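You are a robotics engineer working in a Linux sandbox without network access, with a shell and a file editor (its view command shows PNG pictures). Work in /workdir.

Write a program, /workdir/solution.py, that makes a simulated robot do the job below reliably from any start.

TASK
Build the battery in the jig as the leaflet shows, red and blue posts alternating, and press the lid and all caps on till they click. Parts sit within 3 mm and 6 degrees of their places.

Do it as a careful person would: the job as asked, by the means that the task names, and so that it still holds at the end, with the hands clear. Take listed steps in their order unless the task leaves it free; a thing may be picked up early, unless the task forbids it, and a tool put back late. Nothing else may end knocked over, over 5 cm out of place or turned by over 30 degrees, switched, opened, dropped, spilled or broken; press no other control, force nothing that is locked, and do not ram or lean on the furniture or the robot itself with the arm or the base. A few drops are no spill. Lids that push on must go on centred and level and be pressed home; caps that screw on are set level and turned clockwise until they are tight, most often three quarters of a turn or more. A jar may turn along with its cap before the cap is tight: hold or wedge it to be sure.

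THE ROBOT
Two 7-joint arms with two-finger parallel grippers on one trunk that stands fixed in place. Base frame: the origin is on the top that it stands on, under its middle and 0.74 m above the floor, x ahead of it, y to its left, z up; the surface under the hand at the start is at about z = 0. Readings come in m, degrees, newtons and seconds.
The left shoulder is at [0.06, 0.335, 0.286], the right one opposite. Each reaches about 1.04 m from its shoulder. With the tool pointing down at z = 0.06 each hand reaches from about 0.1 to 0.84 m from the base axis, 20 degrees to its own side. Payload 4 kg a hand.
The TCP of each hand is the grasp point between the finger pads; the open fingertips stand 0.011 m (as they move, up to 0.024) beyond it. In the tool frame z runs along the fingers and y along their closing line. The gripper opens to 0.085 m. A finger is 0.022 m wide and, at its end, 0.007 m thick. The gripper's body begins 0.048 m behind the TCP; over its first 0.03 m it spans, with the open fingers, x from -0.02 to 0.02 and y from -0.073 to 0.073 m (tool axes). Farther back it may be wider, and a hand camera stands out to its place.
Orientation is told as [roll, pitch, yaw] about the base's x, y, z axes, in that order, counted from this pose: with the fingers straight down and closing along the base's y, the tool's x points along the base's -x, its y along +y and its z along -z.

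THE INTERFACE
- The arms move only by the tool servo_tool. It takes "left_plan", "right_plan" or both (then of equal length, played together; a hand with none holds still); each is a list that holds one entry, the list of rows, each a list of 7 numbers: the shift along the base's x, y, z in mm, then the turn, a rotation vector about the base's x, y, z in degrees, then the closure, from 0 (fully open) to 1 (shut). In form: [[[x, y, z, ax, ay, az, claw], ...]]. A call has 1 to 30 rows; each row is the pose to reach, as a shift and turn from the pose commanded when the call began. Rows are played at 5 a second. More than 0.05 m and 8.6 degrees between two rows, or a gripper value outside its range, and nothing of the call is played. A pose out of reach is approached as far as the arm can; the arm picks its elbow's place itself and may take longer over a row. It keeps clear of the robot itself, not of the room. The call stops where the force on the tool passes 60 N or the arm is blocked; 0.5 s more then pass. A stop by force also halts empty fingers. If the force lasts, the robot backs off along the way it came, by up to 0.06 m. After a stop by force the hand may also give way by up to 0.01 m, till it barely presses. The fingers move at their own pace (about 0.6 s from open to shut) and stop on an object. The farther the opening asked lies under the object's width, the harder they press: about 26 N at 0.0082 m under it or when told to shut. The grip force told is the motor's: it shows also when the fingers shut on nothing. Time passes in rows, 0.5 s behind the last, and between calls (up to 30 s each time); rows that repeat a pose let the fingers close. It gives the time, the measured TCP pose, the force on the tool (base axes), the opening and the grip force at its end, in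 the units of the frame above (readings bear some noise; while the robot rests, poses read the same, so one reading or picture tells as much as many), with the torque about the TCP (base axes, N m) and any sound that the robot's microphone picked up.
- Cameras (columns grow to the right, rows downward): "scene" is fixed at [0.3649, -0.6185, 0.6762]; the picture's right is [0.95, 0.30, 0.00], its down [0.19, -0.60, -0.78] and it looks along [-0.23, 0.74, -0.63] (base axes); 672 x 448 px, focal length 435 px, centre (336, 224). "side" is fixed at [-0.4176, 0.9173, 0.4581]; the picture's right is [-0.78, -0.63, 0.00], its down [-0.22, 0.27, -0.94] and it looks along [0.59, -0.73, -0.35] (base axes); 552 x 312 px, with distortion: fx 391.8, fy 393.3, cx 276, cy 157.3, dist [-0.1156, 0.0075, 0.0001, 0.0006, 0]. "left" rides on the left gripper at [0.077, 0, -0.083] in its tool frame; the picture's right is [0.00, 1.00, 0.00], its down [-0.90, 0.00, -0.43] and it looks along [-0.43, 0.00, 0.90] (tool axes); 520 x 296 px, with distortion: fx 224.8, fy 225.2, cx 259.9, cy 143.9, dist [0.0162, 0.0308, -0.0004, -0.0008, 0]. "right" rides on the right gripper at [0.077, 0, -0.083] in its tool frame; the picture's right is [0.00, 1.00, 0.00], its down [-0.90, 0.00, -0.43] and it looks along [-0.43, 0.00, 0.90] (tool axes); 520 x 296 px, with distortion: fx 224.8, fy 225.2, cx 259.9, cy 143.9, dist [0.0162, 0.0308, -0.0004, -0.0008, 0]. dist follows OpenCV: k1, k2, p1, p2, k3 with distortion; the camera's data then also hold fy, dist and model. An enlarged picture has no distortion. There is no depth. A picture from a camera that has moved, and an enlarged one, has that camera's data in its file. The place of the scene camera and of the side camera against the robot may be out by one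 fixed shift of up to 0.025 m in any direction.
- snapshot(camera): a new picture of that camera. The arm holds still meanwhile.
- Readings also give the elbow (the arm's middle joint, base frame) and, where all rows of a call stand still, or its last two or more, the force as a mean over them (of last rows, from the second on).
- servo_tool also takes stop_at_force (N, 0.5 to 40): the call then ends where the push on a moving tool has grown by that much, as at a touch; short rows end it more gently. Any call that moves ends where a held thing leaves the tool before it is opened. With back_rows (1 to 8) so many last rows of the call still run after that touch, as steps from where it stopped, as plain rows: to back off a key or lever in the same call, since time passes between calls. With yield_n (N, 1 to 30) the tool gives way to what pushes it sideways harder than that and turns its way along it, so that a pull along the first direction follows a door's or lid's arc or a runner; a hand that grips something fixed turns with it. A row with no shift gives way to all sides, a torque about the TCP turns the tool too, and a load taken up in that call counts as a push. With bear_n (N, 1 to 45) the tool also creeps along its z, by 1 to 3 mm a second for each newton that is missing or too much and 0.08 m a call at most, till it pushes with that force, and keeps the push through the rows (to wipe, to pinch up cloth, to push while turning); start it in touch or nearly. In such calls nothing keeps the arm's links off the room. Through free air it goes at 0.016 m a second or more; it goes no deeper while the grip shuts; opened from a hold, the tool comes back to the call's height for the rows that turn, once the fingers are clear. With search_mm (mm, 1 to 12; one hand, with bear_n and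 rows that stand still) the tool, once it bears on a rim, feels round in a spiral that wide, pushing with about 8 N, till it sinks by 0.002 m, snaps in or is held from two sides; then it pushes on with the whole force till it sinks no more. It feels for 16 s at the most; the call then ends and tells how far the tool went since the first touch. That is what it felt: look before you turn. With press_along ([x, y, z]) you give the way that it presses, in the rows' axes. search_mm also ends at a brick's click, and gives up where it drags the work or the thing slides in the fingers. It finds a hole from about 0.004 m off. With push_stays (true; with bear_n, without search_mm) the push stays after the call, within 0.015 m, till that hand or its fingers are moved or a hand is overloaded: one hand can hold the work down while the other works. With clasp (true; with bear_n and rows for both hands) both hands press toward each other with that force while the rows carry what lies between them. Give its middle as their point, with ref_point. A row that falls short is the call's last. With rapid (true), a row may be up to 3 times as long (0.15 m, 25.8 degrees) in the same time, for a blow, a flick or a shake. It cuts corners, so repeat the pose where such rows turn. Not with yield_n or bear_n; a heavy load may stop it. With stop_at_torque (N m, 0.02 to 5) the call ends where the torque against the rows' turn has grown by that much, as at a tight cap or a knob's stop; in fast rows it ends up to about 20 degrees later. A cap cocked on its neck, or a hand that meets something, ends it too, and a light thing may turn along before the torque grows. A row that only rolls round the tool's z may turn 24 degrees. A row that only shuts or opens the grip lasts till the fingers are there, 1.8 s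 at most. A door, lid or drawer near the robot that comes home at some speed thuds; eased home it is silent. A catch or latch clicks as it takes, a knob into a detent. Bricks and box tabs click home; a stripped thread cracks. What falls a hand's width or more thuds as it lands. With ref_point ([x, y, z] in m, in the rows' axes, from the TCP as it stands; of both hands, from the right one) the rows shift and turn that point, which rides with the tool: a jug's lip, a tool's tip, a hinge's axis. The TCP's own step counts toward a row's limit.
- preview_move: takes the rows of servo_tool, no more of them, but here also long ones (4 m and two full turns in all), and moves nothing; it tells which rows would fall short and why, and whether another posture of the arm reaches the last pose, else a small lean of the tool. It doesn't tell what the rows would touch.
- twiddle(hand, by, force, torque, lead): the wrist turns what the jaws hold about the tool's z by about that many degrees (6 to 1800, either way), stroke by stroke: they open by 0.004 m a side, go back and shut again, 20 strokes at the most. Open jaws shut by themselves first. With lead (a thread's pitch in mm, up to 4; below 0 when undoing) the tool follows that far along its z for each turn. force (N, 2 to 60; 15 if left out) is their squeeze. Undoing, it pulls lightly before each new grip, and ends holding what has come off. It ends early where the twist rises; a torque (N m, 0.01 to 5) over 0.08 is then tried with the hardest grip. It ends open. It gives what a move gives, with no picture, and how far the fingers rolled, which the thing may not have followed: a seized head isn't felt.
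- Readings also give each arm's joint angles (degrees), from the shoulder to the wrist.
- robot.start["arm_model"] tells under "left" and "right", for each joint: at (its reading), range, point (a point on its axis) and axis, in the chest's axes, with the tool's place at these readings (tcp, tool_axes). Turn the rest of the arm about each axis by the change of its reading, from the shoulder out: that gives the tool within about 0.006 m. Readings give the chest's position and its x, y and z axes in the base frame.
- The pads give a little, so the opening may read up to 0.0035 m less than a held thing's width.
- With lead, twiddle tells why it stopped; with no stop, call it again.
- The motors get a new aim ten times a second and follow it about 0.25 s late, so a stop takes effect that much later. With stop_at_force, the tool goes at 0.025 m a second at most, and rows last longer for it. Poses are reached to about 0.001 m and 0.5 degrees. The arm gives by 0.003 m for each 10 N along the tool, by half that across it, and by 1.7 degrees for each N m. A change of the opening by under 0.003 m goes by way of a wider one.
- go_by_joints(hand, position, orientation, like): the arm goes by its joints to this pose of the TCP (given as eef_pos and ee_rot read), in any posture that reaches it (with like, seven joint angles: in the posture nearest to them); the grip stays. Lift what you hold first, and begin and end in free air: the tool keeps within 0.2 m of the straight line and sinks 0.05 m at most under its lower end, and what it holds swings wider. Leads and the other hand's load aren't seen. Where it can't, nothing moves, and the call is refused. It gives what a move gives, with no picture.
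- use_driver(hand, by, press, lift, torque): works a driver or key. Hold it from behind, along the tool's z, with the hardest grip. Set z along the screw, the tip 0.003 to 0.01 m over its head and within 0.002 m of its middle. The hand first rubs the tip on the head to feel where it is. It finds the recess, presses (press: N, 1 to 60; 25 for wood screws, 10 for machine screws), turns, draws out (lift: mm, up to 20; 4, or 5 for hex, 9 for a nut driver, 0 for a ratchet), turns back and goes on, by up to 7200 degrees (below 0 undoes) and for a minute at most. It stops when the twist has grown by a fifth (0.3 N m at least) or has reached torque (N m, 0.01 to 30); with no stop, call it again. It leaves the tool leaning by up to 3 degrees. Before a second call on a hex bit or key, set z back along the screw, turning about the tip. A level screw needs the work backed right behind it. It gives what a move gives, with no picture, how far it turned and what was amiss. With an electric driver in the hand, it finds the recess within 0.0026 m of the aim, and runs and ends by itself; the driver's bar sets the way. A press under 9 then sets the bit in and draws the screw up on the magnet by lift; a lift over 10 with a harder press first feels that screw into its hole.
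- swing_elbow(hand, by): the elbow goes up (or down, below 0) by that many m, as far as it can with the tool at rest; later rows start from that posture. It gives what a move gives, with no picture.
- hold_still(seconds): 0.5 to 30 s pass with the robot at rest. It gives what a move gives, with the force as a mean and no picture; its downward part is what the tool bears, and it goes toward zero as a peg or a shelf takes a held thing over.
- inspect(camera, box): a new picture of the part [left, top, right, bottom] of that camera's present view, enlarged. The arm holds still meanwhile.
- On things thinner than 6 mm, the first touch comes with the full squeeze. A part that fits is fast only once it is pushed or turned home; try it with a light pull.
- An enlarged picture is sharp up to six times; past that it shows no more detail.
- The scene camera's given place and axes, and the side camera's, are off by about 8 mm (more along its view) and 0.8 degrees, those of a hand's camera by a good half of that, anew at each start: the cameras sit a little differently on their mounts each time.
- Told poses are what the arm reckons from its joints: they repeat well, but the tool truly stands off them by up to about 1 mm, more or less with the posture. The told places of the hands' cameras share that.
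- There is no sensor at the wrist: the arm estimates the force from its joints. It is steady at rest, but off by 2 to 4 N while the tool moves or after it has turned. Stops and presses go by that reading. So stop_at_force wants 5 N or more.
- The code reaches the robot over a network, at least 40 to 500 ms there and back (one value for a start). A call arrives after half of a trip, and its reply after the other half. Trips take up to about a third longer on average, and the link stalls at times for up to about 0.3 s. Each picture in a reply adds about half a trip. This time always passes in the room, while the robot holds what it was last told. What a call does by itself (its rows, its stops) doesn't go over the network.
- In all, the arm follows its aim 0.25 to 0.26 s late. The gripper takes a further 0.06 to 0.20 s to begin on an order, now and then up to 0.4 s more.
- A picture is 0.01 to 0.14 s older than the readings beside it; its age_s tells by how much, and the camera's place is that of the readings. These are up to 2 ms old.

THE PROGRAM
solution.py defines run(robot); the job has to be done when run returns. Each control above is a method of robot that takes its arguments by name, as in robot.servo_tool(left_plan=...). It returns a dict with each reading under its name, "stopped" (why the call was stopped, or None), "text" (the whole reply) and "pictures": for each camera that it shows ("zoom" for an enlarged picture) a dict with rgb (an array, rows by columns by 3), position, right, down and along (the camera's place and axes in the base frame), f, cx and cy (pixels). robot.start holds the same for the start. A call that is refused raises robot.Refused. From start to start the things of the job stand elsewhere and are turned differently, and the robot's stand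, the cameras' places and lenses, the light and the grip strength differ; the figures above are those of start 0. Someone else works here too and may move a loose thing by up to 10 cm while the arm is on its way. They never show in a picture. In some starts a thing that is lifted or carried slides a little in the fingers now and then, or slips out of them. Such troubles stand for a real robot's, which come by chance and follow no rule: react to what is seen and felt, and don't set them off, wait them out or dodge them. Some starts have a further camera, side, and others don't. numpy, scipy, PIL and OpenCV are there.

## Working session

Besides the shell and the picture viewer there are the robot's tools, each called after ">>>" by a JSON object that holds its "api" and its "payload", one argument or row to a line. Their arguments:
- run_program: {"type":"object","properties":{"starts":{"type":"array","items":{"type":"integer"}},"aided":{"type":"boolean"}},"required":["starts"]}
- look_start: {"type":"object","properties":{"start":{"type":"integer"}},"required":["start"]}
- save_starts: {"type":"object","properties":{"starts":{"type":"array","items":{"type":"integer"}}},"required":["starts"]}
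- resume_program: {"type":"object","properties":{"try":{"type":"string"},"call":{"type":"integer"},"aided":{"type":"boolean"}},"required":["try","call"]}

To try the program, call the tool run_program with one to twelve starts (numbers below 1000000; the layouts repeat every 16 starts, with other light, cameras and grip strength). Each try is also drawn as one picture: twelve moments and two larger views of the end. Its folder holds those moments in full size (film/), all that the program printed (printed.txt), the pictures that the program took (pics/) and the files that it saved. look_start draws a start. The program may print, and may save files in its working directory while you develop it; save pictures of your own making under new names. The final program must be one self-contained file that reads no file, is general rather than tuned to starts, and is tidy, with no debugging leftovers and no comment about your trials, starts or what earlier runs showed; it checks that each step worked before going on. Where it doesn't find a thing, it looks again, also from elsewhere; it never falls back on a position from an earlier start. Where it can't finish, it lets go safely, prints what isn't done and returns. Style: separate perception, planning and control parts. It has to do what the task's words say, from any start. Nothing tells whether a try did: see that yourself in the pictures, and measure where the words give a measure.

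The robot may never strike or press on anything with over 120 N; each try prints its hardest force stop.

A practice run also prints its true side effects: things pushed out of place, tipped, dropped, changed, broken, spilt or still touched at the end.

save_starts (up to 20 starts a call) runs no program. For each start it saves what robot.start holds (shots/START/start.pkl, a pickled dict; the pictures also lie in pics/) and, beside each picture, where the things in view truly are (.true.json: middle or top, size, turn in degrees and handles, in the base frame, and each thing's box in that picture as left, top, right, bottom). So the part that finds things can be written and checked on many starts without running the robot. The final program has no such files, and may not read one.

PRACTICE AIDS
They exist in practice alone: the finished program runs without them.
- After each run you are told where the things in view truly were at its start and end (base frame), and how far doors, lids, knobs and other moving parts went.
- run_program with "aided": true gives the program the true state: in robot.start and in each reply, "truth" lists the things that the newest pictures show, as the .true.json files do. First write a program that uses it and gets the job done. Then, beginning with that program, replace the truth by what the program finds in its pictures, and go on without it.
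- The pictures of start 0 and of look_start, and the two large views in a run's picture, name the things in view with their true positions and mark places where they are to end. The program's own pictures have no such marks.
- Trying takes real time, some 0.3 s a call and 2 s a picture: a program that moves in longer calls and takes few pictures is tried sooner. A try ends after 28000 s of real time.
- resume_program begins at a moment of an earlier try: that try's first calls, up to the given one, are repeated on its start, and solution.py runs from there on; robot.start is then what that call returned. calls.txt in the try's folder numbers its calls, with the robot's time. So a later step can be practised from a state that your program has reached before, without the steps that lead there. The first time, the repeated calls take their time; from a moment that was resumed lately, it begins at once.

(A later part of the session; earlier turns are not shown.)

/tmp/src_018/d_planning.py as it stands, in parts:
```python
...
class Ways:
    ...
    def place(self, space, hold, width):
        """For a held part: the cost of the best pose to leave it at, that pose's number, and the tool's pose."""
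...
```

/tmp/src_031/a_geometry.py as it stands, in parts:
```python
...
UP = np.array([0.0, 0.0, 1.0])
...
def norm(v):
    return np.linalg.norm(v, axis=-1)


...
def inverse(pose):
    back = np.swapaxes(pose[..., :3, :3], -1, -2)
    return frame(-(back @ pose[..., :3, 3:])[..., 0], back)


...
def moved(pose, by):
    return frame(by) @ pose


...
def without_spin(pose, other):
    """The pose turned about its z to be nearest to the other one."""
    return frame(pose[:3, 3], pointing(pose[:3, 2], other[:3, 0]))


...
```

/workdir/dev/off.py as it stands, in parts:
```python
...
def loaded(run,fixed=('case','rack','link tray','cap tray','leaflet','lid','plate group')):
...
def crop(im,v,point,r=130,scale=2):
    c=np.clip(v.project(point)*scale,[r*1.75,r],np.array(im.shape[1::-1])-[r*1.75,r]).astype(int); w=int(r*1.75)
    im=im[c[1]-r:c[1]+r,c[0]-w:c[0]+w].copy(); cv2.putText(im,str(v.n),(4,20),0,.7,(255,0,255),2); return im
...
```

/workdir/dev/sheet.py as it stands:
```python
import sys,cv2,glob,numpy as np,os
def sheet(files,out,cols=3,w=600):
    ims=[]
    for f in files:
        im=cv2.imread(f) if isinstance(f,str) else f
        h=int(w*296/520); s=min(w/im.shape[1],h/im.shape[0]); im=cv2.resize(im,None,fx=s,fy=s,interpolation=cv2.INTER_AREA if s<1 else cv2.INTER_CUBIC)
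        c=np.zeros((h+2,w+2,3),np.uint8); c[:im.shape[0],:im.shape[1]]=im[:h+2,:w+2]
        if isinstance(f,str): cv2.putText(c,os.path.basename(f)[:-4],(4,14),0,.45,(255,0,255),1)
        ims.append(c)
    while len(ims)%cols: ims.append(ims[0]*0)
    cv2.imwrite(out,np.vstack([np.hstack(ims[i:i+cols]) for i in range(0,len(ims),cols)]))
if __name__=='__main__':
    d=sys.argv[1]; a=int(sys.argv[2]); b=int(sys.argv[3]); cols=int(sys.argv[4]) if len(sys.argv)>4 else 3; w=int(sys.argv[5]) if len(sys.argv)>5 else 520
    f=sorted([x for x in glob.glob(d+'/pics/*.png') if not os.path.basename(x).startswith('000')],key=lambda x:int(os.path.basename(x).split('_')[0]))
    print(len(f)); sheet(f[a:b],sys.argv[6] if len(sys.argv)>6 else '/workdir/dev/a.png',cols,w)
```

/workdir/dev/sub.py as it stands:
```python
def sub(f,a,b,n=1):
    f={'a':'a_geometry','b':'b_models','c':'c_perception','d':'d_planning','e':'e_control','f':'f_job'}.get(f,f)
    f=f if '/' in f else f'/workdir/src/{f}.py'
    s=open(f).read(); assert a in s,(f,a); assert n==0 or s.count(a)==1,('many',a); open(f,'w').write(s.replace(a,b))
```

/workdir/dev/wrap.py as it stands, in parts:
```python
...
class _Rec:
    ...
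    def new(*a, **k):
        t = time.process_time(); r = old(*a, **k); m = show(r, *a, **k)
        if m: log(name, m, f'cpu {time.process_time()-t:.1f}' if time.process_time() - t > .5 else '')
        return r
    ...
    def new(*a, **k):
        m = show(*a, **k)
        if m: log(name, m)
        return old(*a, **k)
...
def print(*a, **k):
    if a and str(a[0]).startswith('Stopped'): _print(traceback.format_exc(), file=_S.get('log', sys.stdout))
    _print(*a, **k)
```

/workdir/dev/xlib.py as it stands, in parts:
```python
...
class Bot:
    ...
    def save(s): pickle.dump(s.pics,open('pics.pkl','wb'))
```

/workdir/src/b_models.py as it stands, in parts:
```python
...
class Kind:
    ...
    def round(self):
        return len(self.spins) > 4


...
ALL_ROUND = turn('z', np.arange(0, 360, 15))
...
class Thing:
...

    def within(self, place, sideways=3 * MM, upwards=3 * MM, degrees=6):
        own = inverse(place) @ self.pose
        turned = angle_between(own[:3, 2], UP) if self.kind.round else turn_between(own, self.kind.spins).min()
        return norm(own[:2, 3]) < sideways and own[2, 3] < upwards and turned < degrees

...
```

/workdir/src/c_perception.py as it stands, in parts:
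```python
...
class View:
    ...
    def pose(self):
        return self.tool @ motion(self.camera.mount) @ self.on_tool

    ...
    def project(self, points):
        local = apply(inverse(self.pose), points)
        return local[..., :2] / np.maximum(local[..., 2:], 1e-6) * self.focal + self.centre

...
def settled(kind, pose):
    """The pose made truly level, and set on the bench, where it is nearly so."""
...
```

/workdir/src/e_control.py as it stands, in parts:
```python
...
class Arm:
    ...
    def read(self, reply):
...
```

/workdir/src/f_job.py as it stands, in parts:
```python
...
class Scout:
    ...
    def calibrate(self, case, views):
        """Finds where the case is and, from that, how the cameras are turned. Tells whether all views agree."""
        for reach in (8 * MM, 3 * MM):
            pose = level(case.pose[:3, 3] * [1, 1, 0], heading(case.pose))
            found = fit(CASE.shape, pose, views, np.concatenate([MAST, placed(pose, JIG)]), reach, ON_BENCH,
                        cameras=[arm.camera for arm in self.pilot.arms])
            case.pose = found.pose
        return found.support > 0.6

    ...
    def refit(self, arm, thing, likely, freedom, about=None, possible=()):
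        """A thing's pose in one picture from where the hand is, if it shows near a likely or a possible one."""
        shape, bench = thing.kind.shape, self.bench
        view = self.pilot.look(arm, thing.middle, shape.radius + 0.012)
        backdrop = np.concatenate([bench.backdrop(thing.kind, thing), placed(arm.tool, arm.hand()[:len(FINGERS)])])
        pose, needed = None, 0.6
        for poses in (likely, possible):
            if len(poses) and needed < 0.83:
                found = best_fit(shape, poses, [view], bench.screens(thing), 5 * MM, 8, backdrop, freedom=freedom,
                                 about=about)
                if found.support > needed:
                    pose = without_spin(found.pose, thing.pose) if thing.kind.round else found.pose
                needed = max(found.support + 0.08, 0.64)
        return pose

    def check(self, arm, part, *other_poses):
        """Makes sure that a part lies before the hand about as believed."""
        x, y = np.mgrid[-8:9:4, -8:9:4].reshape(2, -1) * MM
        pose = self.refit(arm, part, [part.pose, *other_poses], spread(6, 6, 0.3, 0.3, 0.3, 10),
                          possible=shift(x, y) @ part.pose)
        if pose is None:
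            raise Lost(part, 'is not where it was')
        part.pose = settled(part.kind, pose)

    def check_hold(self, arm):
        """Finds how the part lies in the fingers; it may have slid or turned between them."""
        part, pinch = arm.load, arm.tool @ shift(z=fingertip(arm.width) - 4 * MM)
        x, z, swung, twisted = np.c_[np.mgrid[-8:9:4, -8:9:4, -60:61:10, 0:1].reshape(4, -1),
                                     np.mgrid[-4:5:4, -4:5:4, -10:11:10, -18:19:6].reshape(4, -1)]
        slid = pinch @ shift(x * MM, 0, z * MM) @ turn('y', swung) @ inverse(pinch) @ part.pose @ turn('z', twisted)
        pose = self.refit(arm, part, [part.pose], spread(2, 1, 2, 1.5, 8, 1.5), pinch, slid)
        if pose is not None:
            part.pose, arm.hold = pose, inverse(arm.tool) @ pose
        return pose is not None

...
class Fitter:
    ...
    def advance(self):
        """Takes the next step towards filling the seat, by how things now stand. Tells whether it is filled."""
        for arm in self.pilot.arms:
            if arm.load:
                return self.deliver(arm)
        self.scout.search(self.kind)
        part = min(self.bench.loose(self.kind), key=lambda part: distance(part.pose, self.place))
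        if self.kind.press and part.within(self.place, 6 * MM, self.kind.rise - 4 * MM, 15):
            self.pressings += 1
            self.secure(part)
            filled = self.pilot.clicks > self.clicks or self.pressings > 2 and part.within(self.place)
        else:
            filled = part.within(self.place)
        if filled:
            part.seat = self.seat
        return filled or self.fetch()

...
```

```bash
cd /workdir; python3 - <<'E'
from PIL import Image
ims=[Image.open(f'runs/040_start{s}/film.png') for s in (141,145)]
print(ims[0].size)
w,h=ims[0].size
out=Image.new('RGB',(1280,800))
for k,im in enumerate(ims):
    out.paste(im.crop((0,h-400,640,h)).resize((640,400)),(640*k,0))
out=out.crop((0,0,1280,400)).resize((1920,600),Image.LANCZOS)
out.save('tmp_ends.png')
E
```

```text
(1280, 1000)
```

View /workdir/tmp_ends.png

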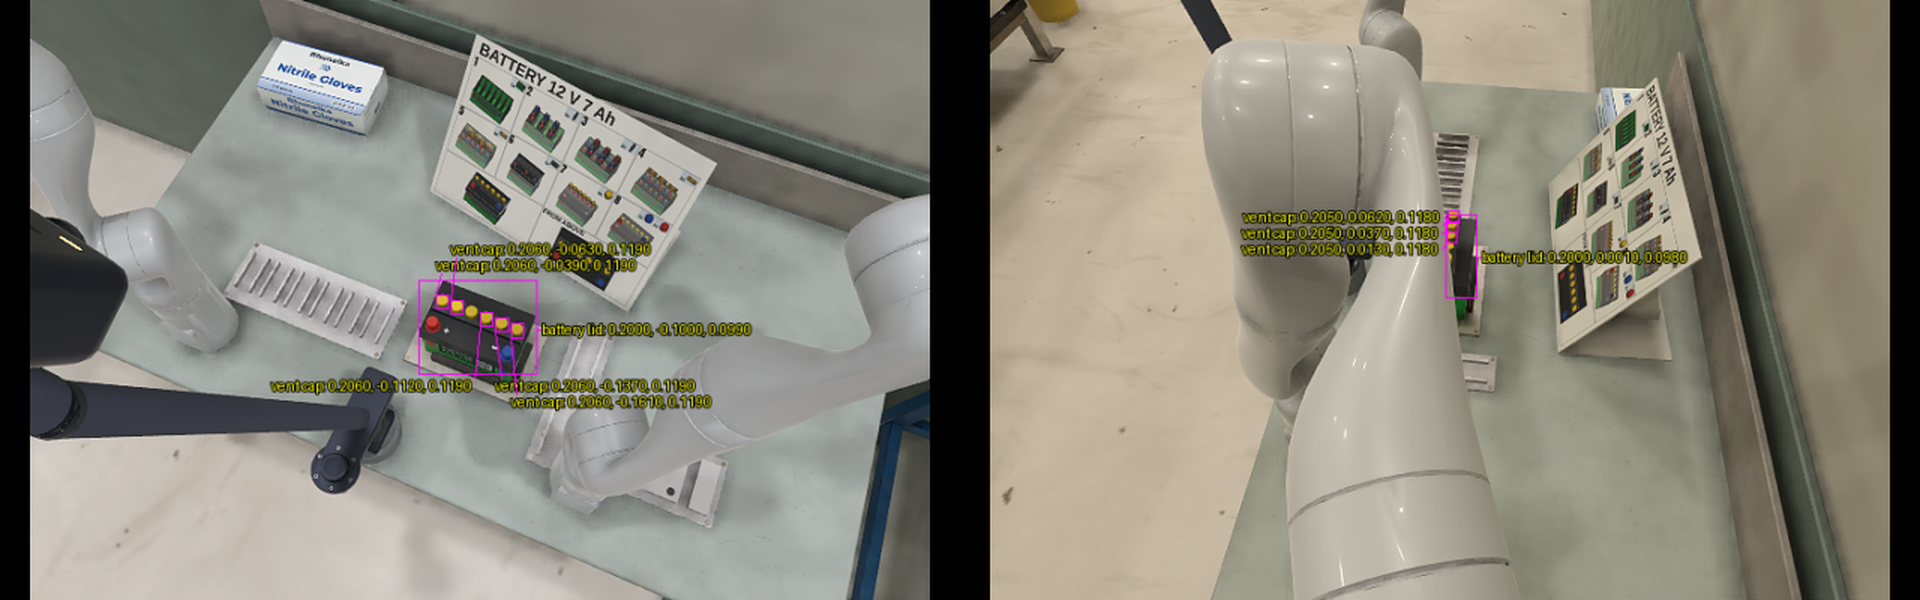

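```bash
cd /workdir; python3 - <<'E'
exec(open('dev/sub.py').read())
sub('b','''    def within(self, place,''','''    def update(self, pose):
        """Takes a new pose; a round thing keeps its spin."""
        self.pose = without_spin(pose, self.pose) if self.kind.round else pose

    def within(self, place,''')
sub('f','''                    pose = without_spin(found.pose, thing.pose) if thing.kind.round else found.pose
''','''                    pose = found.pose
''')
sub('f','''        part.pose = settled(part.kind, pose)

    def check_hold''','''        part.update(settled(part.kind, pose))

    def check_hold''')
sub('f','''            part.pose, arm.hold = pose, inverse(arm.tool) @ pose
''','''            part.update(pose)
            arm.hold = inverse(arm.tool) @ part.pose
''')
sub('f','''            part.seat = self.seat
''','''            part.pose, part.seat = moved(part.pose, (self.place[2, 3] - part.pose[2, 3]) * UP), self.seat
''')
E
cat runs/040_start146/printed.txt; grep -n "terminal" runs/040_start146/log.txt | cut -c1-200; tail -5 runs/040_start146/log.txt | cut -c1-200
```

```text
plate group in cell 1: a plate group has slipped out of the fingers
plate group in cell 1: a plate group has slipped out of the fingers
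plate group in cell 1: a plate group has slipped out of the fingers
plate group in cell 4: a plate group is not where it was
cell link 5-6: a cell link has slipped out of the fingers
red terminal cap: a red terminal cap is not where it was
Stopped: no red terminal cap is to be seen.
Not done: red terminal cap, blue terminal cap.
147:213s #128 find_small red [ 213. -325.   10.] views [80, 91, 98] red terminal cap [212.8 -325.7 8.0 yaw -69.8 tilt 0.7] 0.99 cpu 0.8
148:213s #128 add red terminal cap [212.8 -325.7 8.5 yaw -69.8 tilt 0.0] 
149:213s #128 find_small blue [316.  28.   8.] views [68, 85, 92] blue terminal cap [315.6 28.3 6.1 yaw -133.9 tilt 0.4] 0.94 cpu 0.8
150:213s #128 add blue terminal cap [315.6 28.3 8.5 yaw -133.9 tilt 0.0] 
1046:1752s #669 advance red terminal cap
1047:1752s #669 take left red terminal cap [212.8 -325.7 8.5 yaw -69.8 tilt 0.0] w 19 lean 15 in tool [ 0.4 -0.  19.2]
1051:1761s #672   refit  red terminal cap sup 0.00 NONE moved [0. 0. 0.] [0. 0. 0.] 
1052:1761s #672 __init__ TROUBLE a red terminal cap is not where it was 
1053:1761s #672 advance red terminal cap
1290:<run_path>.Hopeless: no red terminal cap is to be seen
2118s #883   reply [0.2905, -0.7282, 0.3499] F [0.3, 2.3, -0.1] w 0.085 head pan, tilt: [13.1, 66.2]
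2118s #883 go right [290.5 -728.2 349.9 yaw 164.1 tilt 179.9] q [ -55   20    8   74   -3   86 -133] 
2121s #884   reply [0.2904, 0.7282, 0.3504] F [0.3, 2.5, 1.8] w 0.0846 head pan, tilt: [13.1, 66.2]
2121s #884 go left [290.4 728.2 350.4 yaw -164.2 tilt 179.7] q [ -47   20   20   74   -7   87 -130] 
2121s #884 END cpu 440
```

```bash
cd /workdir; cat dev/off.py; ls runs/040_start146/pics | tail -80 | grep png | tr '\n' ' '
```

```text
# offline helpers on top of the final modules
import sys,os,pickle,time,glob,json
sys.path.insert(0,'/workdir/dev')
for _f in sorted(glob.glob('/workdir/src/*.py')): exec(compile(open(_f).read(),_f,'exec'))
from sheet import sheet
np.set_printoptions(precision=4,suppress=True,linewidth=170)
NONE=np.zeros((0,5,4))
def old_views(run):
    ps=pickle.load(open(f'/workdir/runs/{run}/pics.pkl','rb')); cams={}; out=[]
    for p in ps:
        if p['cam'] not in('left','right'): continue
        tool=p['tool'] if 'tool' in p else frame(p['read'][p['cam']+'_eef_pos'],Rotation.from_euler('xyz',p['read'][p['cam']+'_ee_rot'],degrees=True).as_matrix()@np.diag([-1.,1,-1]))
        w=p['read'][p['cam']+'_grip_width'] if 'read' in p else .085
        c=cams.setdefault(p['cam'],Camera(p,tool)); v=View(p,c,tool,placed(tool,hand_boxes(w,0.)[:6])); v.tag=p['tag']; v.tool=tool; v.width=w; out.append(v)
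    return out,cams
def overlay(v,items,scale=2,boxes=NONE):
    im=cv2.resize(v.rgb[...,::-1],None,fx=scale,fy=scale,interpolation=cv2.INTER_CUBIC)
    for sh,T in items:
        P,O,m=match_edges(sh,T,v,boxes,.6*MM); px=v.pixel_size(T[:3,3])
        for p,k in zip(v.project(P),m):
            cv2.circle(im,tuple(np.round(((p+.5)*scale-.5)*8).astype(int)),9,(255,255,0) if abs(k)<max(.3*MM,1.2*px) else (255,0,255),-1,cv2.LINE_AA,3)
    return im
def records(run):
    out=[]
    with open(f'/workdir/runs/{run}/rec.pkl','rb') as f:
        while True:
            try: out.append(pickle.load(f))
            except Exception: return out
def decode(r): return dict(r,pictures={k:dict(p,rgb=cv2.imdecode(p['rgb'],1)) for k,p in r['pictures'].items()})
class Replay:
    class Refused(Exception): pass
    def __init__(s,run): s.rec=records(run); s.start=decode(s.rec[0][2]); s.i=0
    def __getattr__(s,name):
        def call(**kw):
            s.i+=1; n,k,r=s.rec[s.i]; assert n==name,(s.i,n,name)
            if 'refused' in r: raise s.Refused(r['refused'])
            return decode(r)
        return call
def rec_views(run):
    """all views of a run, with the logged mounts"""
    rp=Replay(run); bench=Bench(); pilot=Pilot(rp,bench); vs=[]
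    for i,(n,kw,r) in enumerate(rp.rec):
        if 'left_eef_pos' in r:
            for a in pilot.arms: a.read(r)
        if n=='inspect':
            a=pilot.arms[kw['camera']=='right']
            v=View(decode(r)['pictures']['zoom'],a.camera,a.tool,np.concatenate([a.body(len(FINGERS)),pilot.other(a).body()])); v.n=i; v.tool=a.tool; v.width=a.width; v.wide=kw['box'][2]-kw['box'][0]>=519; vs.append(v)
    for l in open(f'/workdir/runs/{run}/log.txt'):
        if ' calibrate [' in l:
            for a,m in zip(pilot.arms,eval(l[l.index('['):l.rindex(']')+1].replace('array','np.array'))): a.camera.mount=m*1e-3
    return vs,pilot,bench
def _p(T): return f"[{T[0,3]*1e3:.1f} {T[1,3]*1e3:.1f} {T[2,3]*1e3:.1f} yaw {heading(T):.2f} tilt {angle_between(T[:3,2],UP):.1f}]"
def calibrated(run):
    """views of an old survey run, calibrated (cached)"""
    vs,pilot,bench=rec_views(run); cams=[a.camera for a in pilot.arms]; fn=f'/workdir/runs/{run}/cal.pkl'
    for c in cams: balance_colours([v for v in vs if v.wide and v.camera is c][:9])
    if not os.path.exists(fn):
        W=[v for v in vs if v.wide]
        for c in cams: c.mount=np.zeros(6); mount_by_fingers([v for v in W if v.camera is c],W[0].width)
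        f=find_case(W)
        for reach in (0.008,0.003): f=fit(CASE.shape,level(f.pose[:3,3]*[1,1,0],heading(f.pose)),vs,np.concatenate([MAST,placed(f.pose,CASE.boxes[-5:])]),reach,ON_BENCH,cameras=cams)
        pickle.dump((f.pose,[c.mount for c in cams]),open(fn,'wb'))
    pose,ms=pickle.load(open(fn,'rb'))
    for c,m in zip(cams,ms): c.mount=m
    bench.add(CASE,pose); return vs,pilot,bench
def tri(obs):
    A=np.zeros((3,3));b=np.zeros(3)
    for v,uv in obs:
        d=v.rays(np.array([uv],float))[0];M=np.eye(3)-np.outer(d,d);A+=M;b+=M@v.eye
    X=np.linalg.solve(A,b); return X,[round(float(norm(v.project(X)-uv)),1) for v,uv in obs]
KINDS={k.name:k for k in [CASE,RACK_SLOT,LINK_TRAY,CAP_TRAY,LEAFLET]+PARTS}
def loaded(run,fixed=('case','rack','link tray','cap tray','leaflet','lid','plate group')):
    import re
    vs,pilot,bench=rec_views(run)
    for a in pilot.arms: balance_colours([v for v in vs if v.wide and v.camera is a.camera][:9])
    for a in re.findall(r' add (.*?) \[(\S+) (\S+) (\S+) yaw (\S+) tilt (\S+)\]',open(f'/workdir/runs/{run}/log.txt').read()):
        if a[0] in fixed: bench.add(KINDS[a[0]],level(np.array(a[1:4],float)*1e-3,float(a[4])))
    if run.startswith('012'):
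        fn=f'/workdir/runs/{run}/cal.pkl'; case=bench.all(CASE)[0]
        if not os.path.exists(fn):
            R=records(run)
            for a in pilot.arms: mount_by_fingers([v for v in vs if v.wide and v.camera is a.camera][:9],vs[0].width)
            Scout(pilot,bench).calibrate(case,[v for v in vs if R[v.n][1]['box'][2]-R[v.n][1]['box'][0]>190]); print(_p(case.pose))
            pickle.dump((case.pose,[a.camera.mount for a in pilot.arms]),open(fn,'wb'))
        case.pose,ms=pickle.load(open(fn,'rb'))
        for a,m in zip(pilot.arms,ms): a.camera.mount=m
    return {v.n:v for v in vs},pilot,bench
def crop(im,v,point,r=130,scale=2):
    c=np.clip(v.project(point)*scale,[r*1.75,r],np.array(im.shape[1::-1])-[r*1.75,r]).astype(int); w=int(r*1.75)
    im=im[c[1]-r:c[1]+r,c[0]-w:c[0]+w].copy(); cv2.putText(im,str(v.n),(4,20),0,.7,(255,0,255),2); return im
def pickles(run,name):
    out=[]
    with open(f'/workdir/runs/{run}/{name}.pkl','rb') as f:
        while True:
            try: out.append(pickle.load(f))
            except Exception: return out
def state_at(run,n):
    """pilot, bench and seat as they stood at the last checkpoint up to call n"""
    st=[s for s in pickles(run,'states') if s['n']<=n][-1]; rp=Replay(run); b=Bench(); pilot=Pilot(rp,b)
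    b.things=[Thing(KINDS[t[0]],*t[1:]) for t in st['things']]; b.haunts=st.get('haunts') or [t[1][:3,3] for t in pickles(run,'states')[0]['things'] if t[0]!='leaflet']
    r=[r for _,_,r in rp.rec[:st['n']+1] if 'left_eef_pos' in r][-1]
    for a,(cam,sh,a.opening,k,a.hold,a.shunned) in zip(pilot.arms,st['arms']):
        vars(a.camera).update(cam); a.load=None if k is None else b.things[k]; a.read(r)
    return pilot,b,[s for s in leaflet_steps() if s.name==st['seat']][0]
def refits(run):
    V,pilot,_=loaded(run)
    for n,i,held,things,a,k,r in pickles(run,'fits'):
        b=Bench(); b.things=[Thing(KINDS[t[0]],*t[1:]) for t in things]; yield V[n],b,b.things[i],held,a,k,r
def marks(v,b,th,pose,tag=''):
    P,_,m=match_edges(th.kind.shape,pose,v,b.screens(th),.6*MM,b.backdrop(th.kind,th)); im=v.rgb[...,::-1].copy()
    for p,k in zip(v.project(P),m): cv2.circle(im,tuple(np.round(p).astype(int)),1,(255,255,0) if abs(k)<max(.55*MM,1.2*v.pixel_size(th.middle)) else (255,0,255),-1)
    cv2.putText(im,f'{tag} {v.n}',(4,20),0,.6,(255,0,255),2); return im
845_zoom.png 848_zoom.png 850_zoom.png 852_zoom.png 854_zoom.png 856_zoom.png 858_zoom.png 860_zoom.png 862_zoom.png 864_zoom.png 869_zoom.png 871_zoom.png 873_zoom.png 876_zoom.png 878_zoom.png 881_zoom.png 886_zoom.png 888_zoom.png 890_zoom.png 893_zoom.png 895_zoom.png 897_zoom.png 901_zoom.png 903_zoom.png 905_zoom.png 907_zoom.png 910_zoom.png 913_zoom.png 916_zoom.png 919_zoom.png 922_zoom.png 926_zoom.png 928_zoom.png 930_zoom.png 932_zoom.png 934_zoom.png 936_zoom.png 938_zoom.png 941_zoom.png 945_zoom.png 
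```

```bash
cd /workdir; sed -n '1046,1075p' runs/040_start146/log.txt | cut -c1-170; cat dev/sheet.py; python3 - <<'E'
import sys; sys.path.insert(0,'dev')
from off import *
V,pilot,b=loaded('040_start146')
P=np.array([0.16,-0.33,0.0])
ims=[]
for n,v in V.items():
    if n>=672:
        px=v.project(P); h,w=v.rgb.shape[:2]
        d=(P-v.eye)@v.pose[:3,2]
        if d>0 and 20<px[0]<w-20 and 20<px[1]<h-20:
            im=v.rgb[...,::-1].copy()
            ring=np.array([0.2128,-0.3257,0])+0.1*ALL_ROUND[:,:3,0]
            for p in v.project(ring): cv2.circle(im,tuple(np.round(p).astype(int)),1,(255,0,255),-1)
            cv2.putText(im,str(n),(4,20),0,.7,(255,0,255),2); ims.append((norm(P-v.eye),n,cv2.resize(im,(480,273))))
print([(round(a,2),n) for a,n,_ in ims])
ims=[i[2] for i in ims[:16]]
while len(ims)%4: ims.append(0*ims[0])
cv2.imwrite('tmp_ends.png',np.vstack([np.hstack(ims[k:k+4]) for k in range(0,len(ims),4)]))
E
```

```text
1752s #669 advance red terminal cap
1752s #669 take left red terminal cap [212.8 -325.7 8.5 yaw -69.8 tilt 0.0] w 19 lean 15 in tool [ 0.4 -0.  19.2]
1757s #670   reply [0.1427, -0.0212, 0.1243] F [-0.8, 0.6, -2.7] w 0.0316 head pan, tilt: [13.1, 66.2]
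1761s #671   reply [0.2057, -0.3082, 0.075] F [1.3, 1.2, -0.1] w 0.0316 head pan, tilt: [13.1, 66.2]
1761s #671 go left [205.7 -308.2 75.0 yaw -69.7 tilt 165.0] q [ 64  53 -28  76  36  45 -33] cpu 0.6
1761s #672   refit  red terminal cap sup 0.00 NONE moved [0. 0. 0.] [0. 0. 0.] 
1761s #672 __init__ TROUBLE a red terminal cap is not where it was 
1761s #672 advance red terminal cap
1764s #673   reply [0.2718, -0.2528, 0.2502] F [0.1, 0.7, -0.9] w 0.0846 head pan, tilt: [13.1, 66.2]
1764s #673 go left [271.8 -252.8 250.2 yaw -40.1 tilt 179.7] q [ 60  50 -29  45  22  90 -40] 
1768s #675   reply [0.1141, -0.1865, 0.2502] F [0.1, 0.4, 0.1] w 0.0846 head pan, tilt: [13.1, 66.2]
1770s #676   swing_elbow left [51.1, 22.5, -32.3, 99.2, -3.5, 40.7, 36.8]
1770s #676 go left [114.4 -186.9 250.0 yaw -113.7 tilt 154.9] q [ 51  22 -32  99  -4  41  37] 
1774s #678   reply [0.3508, -0.1012, 0.2504] F [-0.5, 1.9, 0.0] w 0.0846 head pan, tilt: [13.1, 66.2]
1774s #678 go left [350.8 -101.2 250.4 yaw -26.0 tilt 179.7] q [ 55  31  -1  74   0  74 -30] 
1778s #680   reply [0.096, -0.0078, 0.3599] F [-0.7, -0.2, 1.0] w 0.0846 head pan, tilt: [13.1, 66.2]
1778s #680 go left [96.0 -7.8 359.9 yaw 35.7 tilt 155.2] q [ 104   15    7   84   16   98 -133] 
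1780s #682   reply [0.2292, 0.036, 0.3602] F [-0.3, -0.9, -1.0] w 0.0846 head pan, tilt: [13.1, 66.2]
1780s #682 go left [229.2 36.0 360.2 yaw 60.2 tilt 154.8] q [  90   16   20   85   14   98 -131] 
1783s #684   reply [0.3355, 0.1301, 0.3594] F [0.2, 0.3, -0.5] w 0.0846 head pan, tilt: [13.1, 66.2]
1783s #684 go left [335.5 130.1 359.4 yaw 84.1 tilt 154.7] q [  73   16   30   85   12   97 -128] 
1785s #686   reply [0.3921, 0.2591, 0.3597] F [-0.6, 0.7, -1.3] w 0.0846 head pan, tilt: [13.1, 66.2]
1787s #687   swing_elbow left [35.4, 15.2, 11.1, 84.3, 15.0, 97.9, -132.4]
1787s #687 go left [392.0 258.9 359.9 yaw 107.8 tilt 155.3] q [  35   15   11   84   15   98 -132] 
1789s #689   reply [0.3924, 0.4006, 0.3604] F [-0.3, 0.3, -0.5] w 0.0846 head pan, tilt: [13.1, 66.2]
1789s #689 go left [392.4 400.6 360.4 yaw 132.2 tilt 154.7] q [  20   16   22   85   14   97 -130] 
1792s #691   reply [0.3349, 0.5298, 0.3597] F [-1.4, 0.2, -0.3] w 0.0846 head pan, tilt: [13.1, 66.2]
1792s #691 go left [334.9 529.8 359.7 yaw 155.8 tilt 155.5] q [   1   16   30   85   12   96 -128] 
1794s #693   reply [0.2302, 0.6249, 0.3599] F [-2.6, 1.1, 1.2] w 0.0846 head pan, tilt: [13.1, 66.2]
1796s #694   swing_elbow left [-36.4, 15.3, 10.7, 84.3, 15.8, 98.0, -133.2]
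import sys,cv2,glob,numpy as np,os
def sheet(files,out,cols=3,w=600):
    ims=[]
    for f in files:
        im=cv2.imread(f) if isinstance(f,str) else f
        h=int(w*296/520); s=min(w/im.shape[1],h/im.shape[0]); im=cv2.resize(im,None,fx=s,fy=s,interpolation=cv2.INTER_AREA if s<1 else cv2.INTER_CUBIC)
        c=np.zeros((h+2,w+2,3),np.uint8); c[:im.shape[0],:im.shape[1]]=im[:h+2,:w+2]
        if isinstance(f,str): cv2.putText(c,os.path.basename(f)[:-4],(4,14),0,.45,(255,0,255),1)
        ims.append(c)
    while len(ims)%cols: ims.append(ims[0]*0)
    cv2.imwrite(out,np.vstack([np.hstack(ims[i:i+cols]) for i in range(0,len(ims),cols)]))
if __name__=='__main__':
    d=sys.argv[1]; a=int(sys.argv[2]); b=int(sys.argv[3]); cols=int(sys.argv[4]) if len(sys.argv)>4 else 3; w=int(sys.argv[5]) if len(sys.argv)>5 else 520
    f=sorted([x for x in glob.glob(d+'/pics/*.png') if not os.path.basename(x).startswith('000')],key=lambda x:int(os.path.basename(x).split('_')[0]))
    print(len(f)); sheet(f[a:b],sys.argv[6] if len(sys.argv)>6 else '/workdir/dev/a.png',cols,w)
[(np.float64(0.37), 674), (np.float64(0.38), 677), (np.float64(0.46), 679), (np.float64(0.58), 681), (np.float64(0.57), 702), (np.float64(0.55), 704), (np.float64(0.53), 706), (np.float64(0.52), 708), (np.float64(0.52), 711), (np.float64(0.53), 714), (np.float64(0.55), 716), (np.float64(0.58), 719), (np.float64(0.6), 722), (np.float64(0.53), 727), (np.float64(0.59), 751), (np.float64(0.57), 753), (np.float64(0.56), 755), (np.float64(0.58), 758), (np.float64(0.6), 760), (np.float64(0.62), 763), (np.float64(0.65), 765), (np.float64(0.62), 768), (np.float64(0.54), 787), (np.float64(0.52), 789), (np.float64(0.5), 791), (np.float64(0.5), 793), (np.float64(0.5), 795), (np.float64(0.51), 797), (np.float64(0.53), 799), (np.float64(0.55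), 801), (np.float64(0.57), 803), (np.float64(0.5), 808), (np.float64(0.62), 828), (np.float64(0.65), 831), (np.float64(0.68), 833), (np.float64(0.58), 839), (np.float64(0.57), 864), (np.float64(0.54), 866), (np.float64(0.53), 868), (np.float64(0.52), 870), (np.float64(0.52), 872), (np.float64(0.53), 874), (np.float64(0.55), 876), (np.float64(0.58), 879), (np.float64(0.6), 882)]
```

View /workdir/tmp_ends.png

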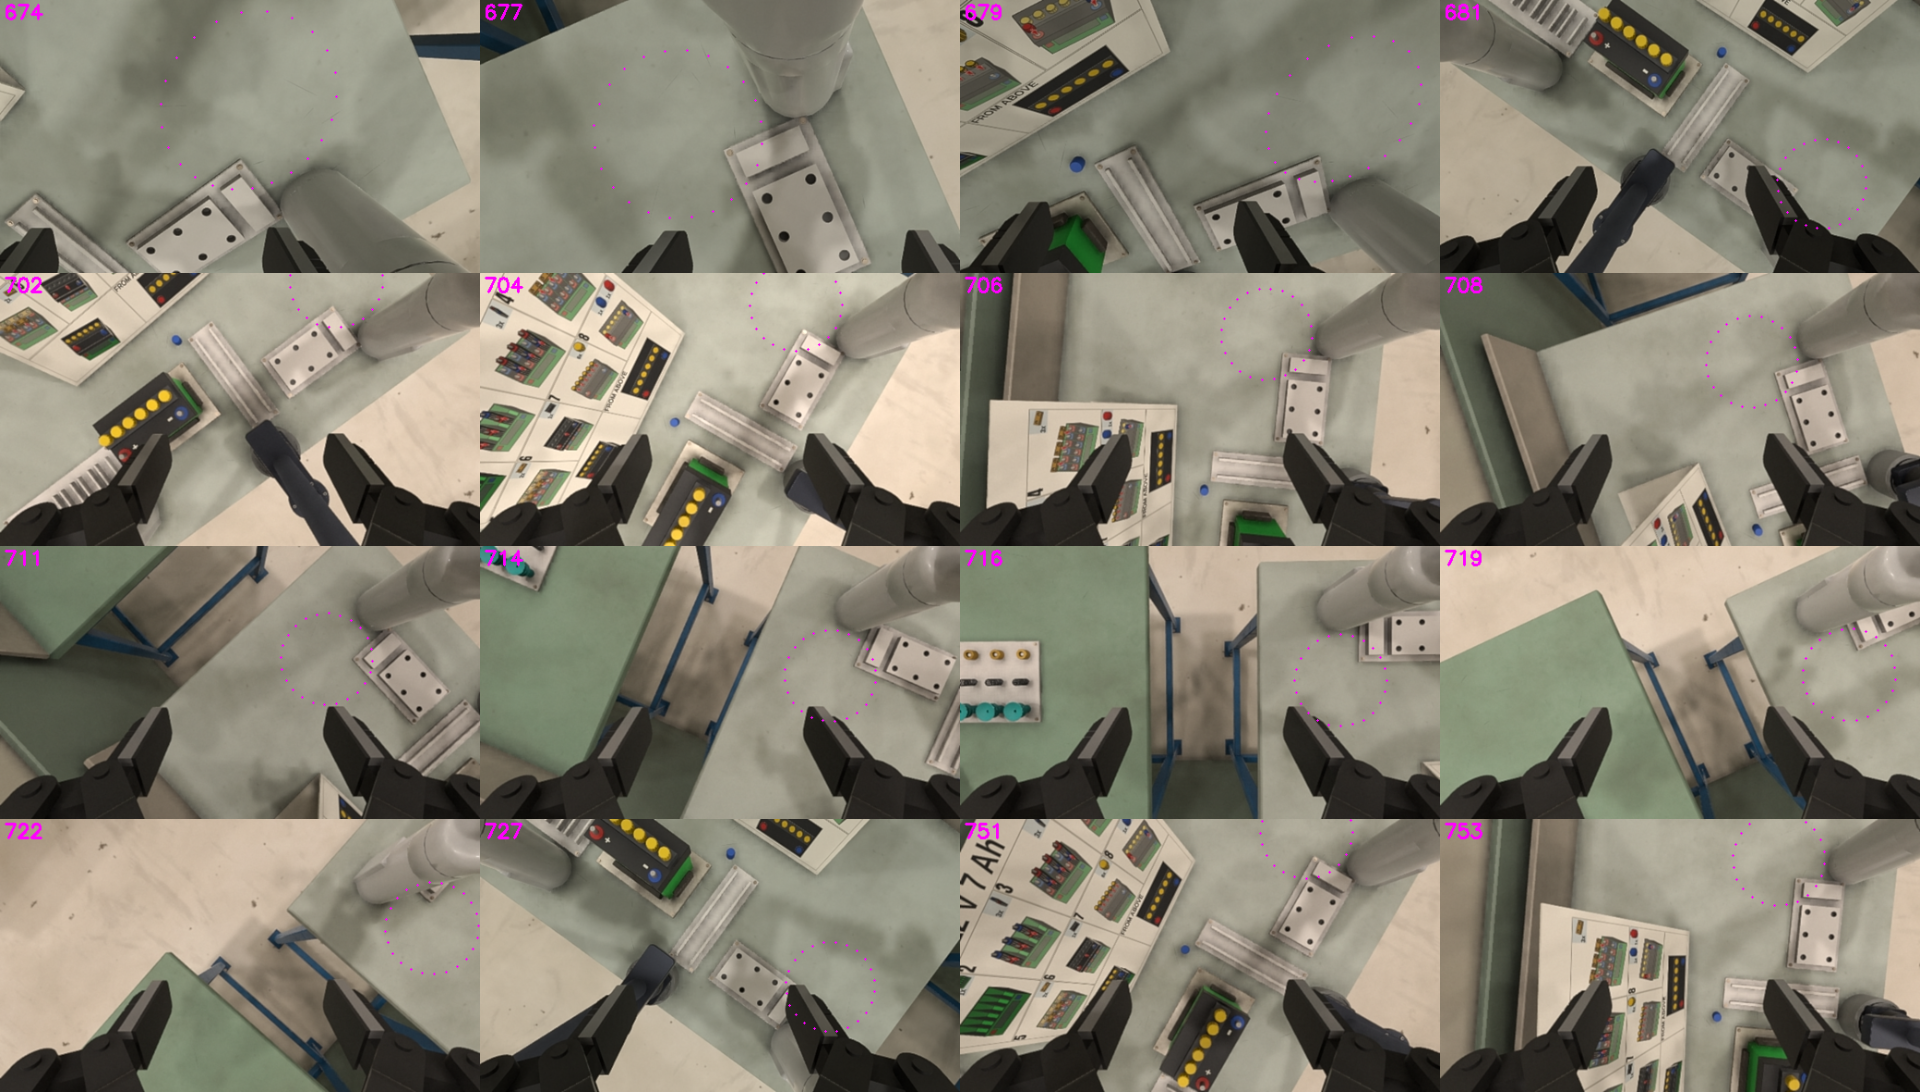

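```bash
cd /workdir; grep -n "TROUBLE\| add plate\| take .* plate\| put \|thud" runs/040_start146/log.txt | cut -c1-170 | sed -n '7,50p'; python3 - <<'E'
import sys; sys.path.insert(0,'dev')
from off import *
V,pilot,b=loaded('040_start146')
P=np.array([0.2128,-0.3257,0.008])
ims=[]
for n,v in V.items():
    if 98<=n<=672:
        px=v.project(P); h,w=v.rgb.shape[:2]
        d=(P-v.eye)@v.pose[:3,2]
        if d>0 and 10<px[0]<w-10 and 10<px[1]<h-10:
            im=v.rgb[...,::-1].copy()
            cv2.circle(im,tuple(np.round(px).astype(int)),22,(255,0,255),1)
            cv2.putText(im,str(n),(4,20),0,.7,(255,0,255),2); ims.append((n,cv2.resize(im,(400,228))))
print([n for n,_ in ims])
ims=[i[1] for i in ims[::max(1,len(ims)//16)][:16]]
while len(ims)%4: ims.append(0*ims[0])
cv2.imwrite('tmp_ends.png',np.vstack([np.hstack(ims[k:k+4]) for k in range(0,len(ims),4)]))
E
```

```text
152:213s #128 take left plate group [168.6 560.4 6.0 yaw -0.0 tilt 0.0] w 53 lean 15 in tool [-20.6   0.   93.6]
160:257s #134 __init__ TROUBLE a plate group has slipped out of the fingers 
170:268s #141 add plate group [186.5 558.5 5.9 yaw 0.1 tilt 0.0] 
171:268s #141 take left plate group [186.5 558.5 5.9 yaw 0.1 tilt 0.0] w 53 lean 15 in tool [-20.6   0.   93.6]
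180:295s #146 put left bench [400.0 -325.7 4.0 yaw -0.0 tilt 0.0] lean 15
194:328s #155 take right plate group [400.0 -326.2 0.0 yaw -0.3 tilt 0.0] w 53 lean 0 in tool [ 0.  -0.  96.3]
207:354s #163 put right seat [198.3 211.8 12.0 yaw -0.0 tilt 0.0] lean 0
208:358s #164   reply [0.3186, -0.1766, 0.197] F [-2.1, 0.1, -0.9] w 0.0 head pan, tilt: [13.1, 66.2] | heard: thud | stopped in row 9 (right hand): the held thing left t
209:359s #165 __init__ TROUBLE a plate group has slipped out of the fingers 
226:380s #181 add plate group [220.8 -307.7 10.1 yaw 20.3 tilt 90.0] 
227:380s #181 take left plate group [168.8 512.3 6.0 yaw 0.0 tilt 0.0] w 53 lean 15 in tool [-20.6   0.   93.6]
236:412s #186 put left bench [400.0 -325.7 4.0 yaw -0.0 tilt 0.0] lean 15
240:431s #189   reply [0.2935, 0.1607, 0.2085] F [-2.3, -0.1, 3.8] w 0.0 head pan, tilt: [13.1, 66.2] | heard: thud | stopped in row 18 (left hand): the held thing left t
241:432s #190 __init__ TROUBLE a plate group has slipped out of the fingers 
252:446s #198 add plate group [258.2 319.4 12.3 yaw 31.7 tilt 75.0] 
253:446s #198 take left plate group [168.5 463.7 6.0 yaw -0.2 tilt 0.0] w 53 lean 30 in tool [-47.8   0.   85.6]
263:478s #204 put left bench [400.0 -325.7 4.0 yaw -0.0 tilt 0.0] lean 30
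278:513s #214 take right plate group [399.9 -329.4 0.0 yaw 0.0 tilt 0.0] w 53 lean 0 in tool [ 0.   0.  96.3]
290:539s #221 put right seat [198.3 211.8 12.0 yaw -0.0 tilt 0.0] lean 0
305:556s #229 take left plate group [168.8 416.3 6.0 yaw -0.4 tilt 0.0] w 53 lean 30 in tool [-47.7   0.   85.6]
318:594s #237 put left bench [400.0 -325.7 4.0 yaw -0.0 tilt 0.0] lean 30
332:622s #246 take right plate group [399.3 -326.3 0.0 yaw -0.3 tilt 0.0] w 53 lean 0 in tool [ 0.   0.  96.3]
344:646s #253 put right seat [198.3 162.6 12.0 yaw -0.0 tilt 0.0] lean 0
359:663s #261 take left plate group [168.7 368.6 6.0 yaw -0.0 tilt 0.0] w 53 lean 45 in tool [-64.2   0.   73. ]
372:699s #269 put left bench [400.0 -325.7 4.0 yaw 0.0 tilt 0.0] lean 45
380:717s #274 put left bench [400.0 -325.7 4.0 yaw -0.0 tilt 0.0] lean 35
392:730s #281 take right plate group [399.2 -324.9 0.0 yaw -0.0 tilt 0.0] w 53 lean 0 in tool [ 0.  -0.  96.3]
405:757s #289 put right seat [198.3 113.4 12.0 yaw -0.0 tilt 0.0] lean 0
420:773s #297 take right plate group [168.6 320.4 6.0 yaw 0.2 tilt 0.0] w 20 lean 15 in tool [12.9  0.  64.4]
429:799s #302 put right bench [340.0 -25.7 4.0 yaw -90.0 tilt 0.0] lean 15
441:815s #309 take right plate group [340.3 -26.1 0.0 yaw -90.2 tilt 0.0] w 53 lean 0 in tool [ 0.   0.  96.3]
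450:830s #314 put right seat [198.3 187.2 12.0 yaw 180.0 tilt 0.0] lean 0
465:845s #322 take left plate group [258.2 319.4 12.3 yaw 31.7 tilt 75.0] w 53 lean 30 in tool [-64.2   0.   73. ]
473:871s #327 __init__ TROUBLE a plate group is not where it was 
483:888s #334 add plate group [259.2 319.7 11.5 yaw 30.7 tilt 85.6] 
484:888s #334 take left plate group [259.2 319.7 11.5 yaw 30.7 tilt 85.6] w 53 lean 26 in tool [-76.8   0.   56.5]
493:914s #339 put left seat [198.3 138.0 12.0 yaw 180.0 tilt 0.0] lean 60
501:927s #344 put left seat [198.3 138.0 12.0 yaw 180.0 tilt 0.0] lean 50
516:947s #352 take right plate group [220.8 -307.7 10.1 yaw 20.3 tilt 90.0] w 78 lean 35 in tool [-32.8  -0.   32.6]
526:977s #358 put right bench [400.0 -325.7 4.0 yaw 180.0 tilt 0.0] lean 55
540:998s #367 take right plate group [400.1 -325.6 0.0 yaw -179.7 tilt 0.0] w 53 lean 0 in tool [ 0.   0.  96.3]
552:1020s #374 put right seat [198.3 88.8 12.0 yaw 180.0 tilt 0.0] lean 0
577:1049s #388 put right seat [220.6 199.5 90.0 yaw 90.0 tilt 0.0] lean 15
601:1075s #401 put right seat [220.6 150.3 90.0 yaw -90.0 tilt 0.0] lean 0
[98, 124, 150, 168, 172, 174, 175, 177, 178, 180, 181, 209, 241, 274, 276, 355, 362, 672]
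```

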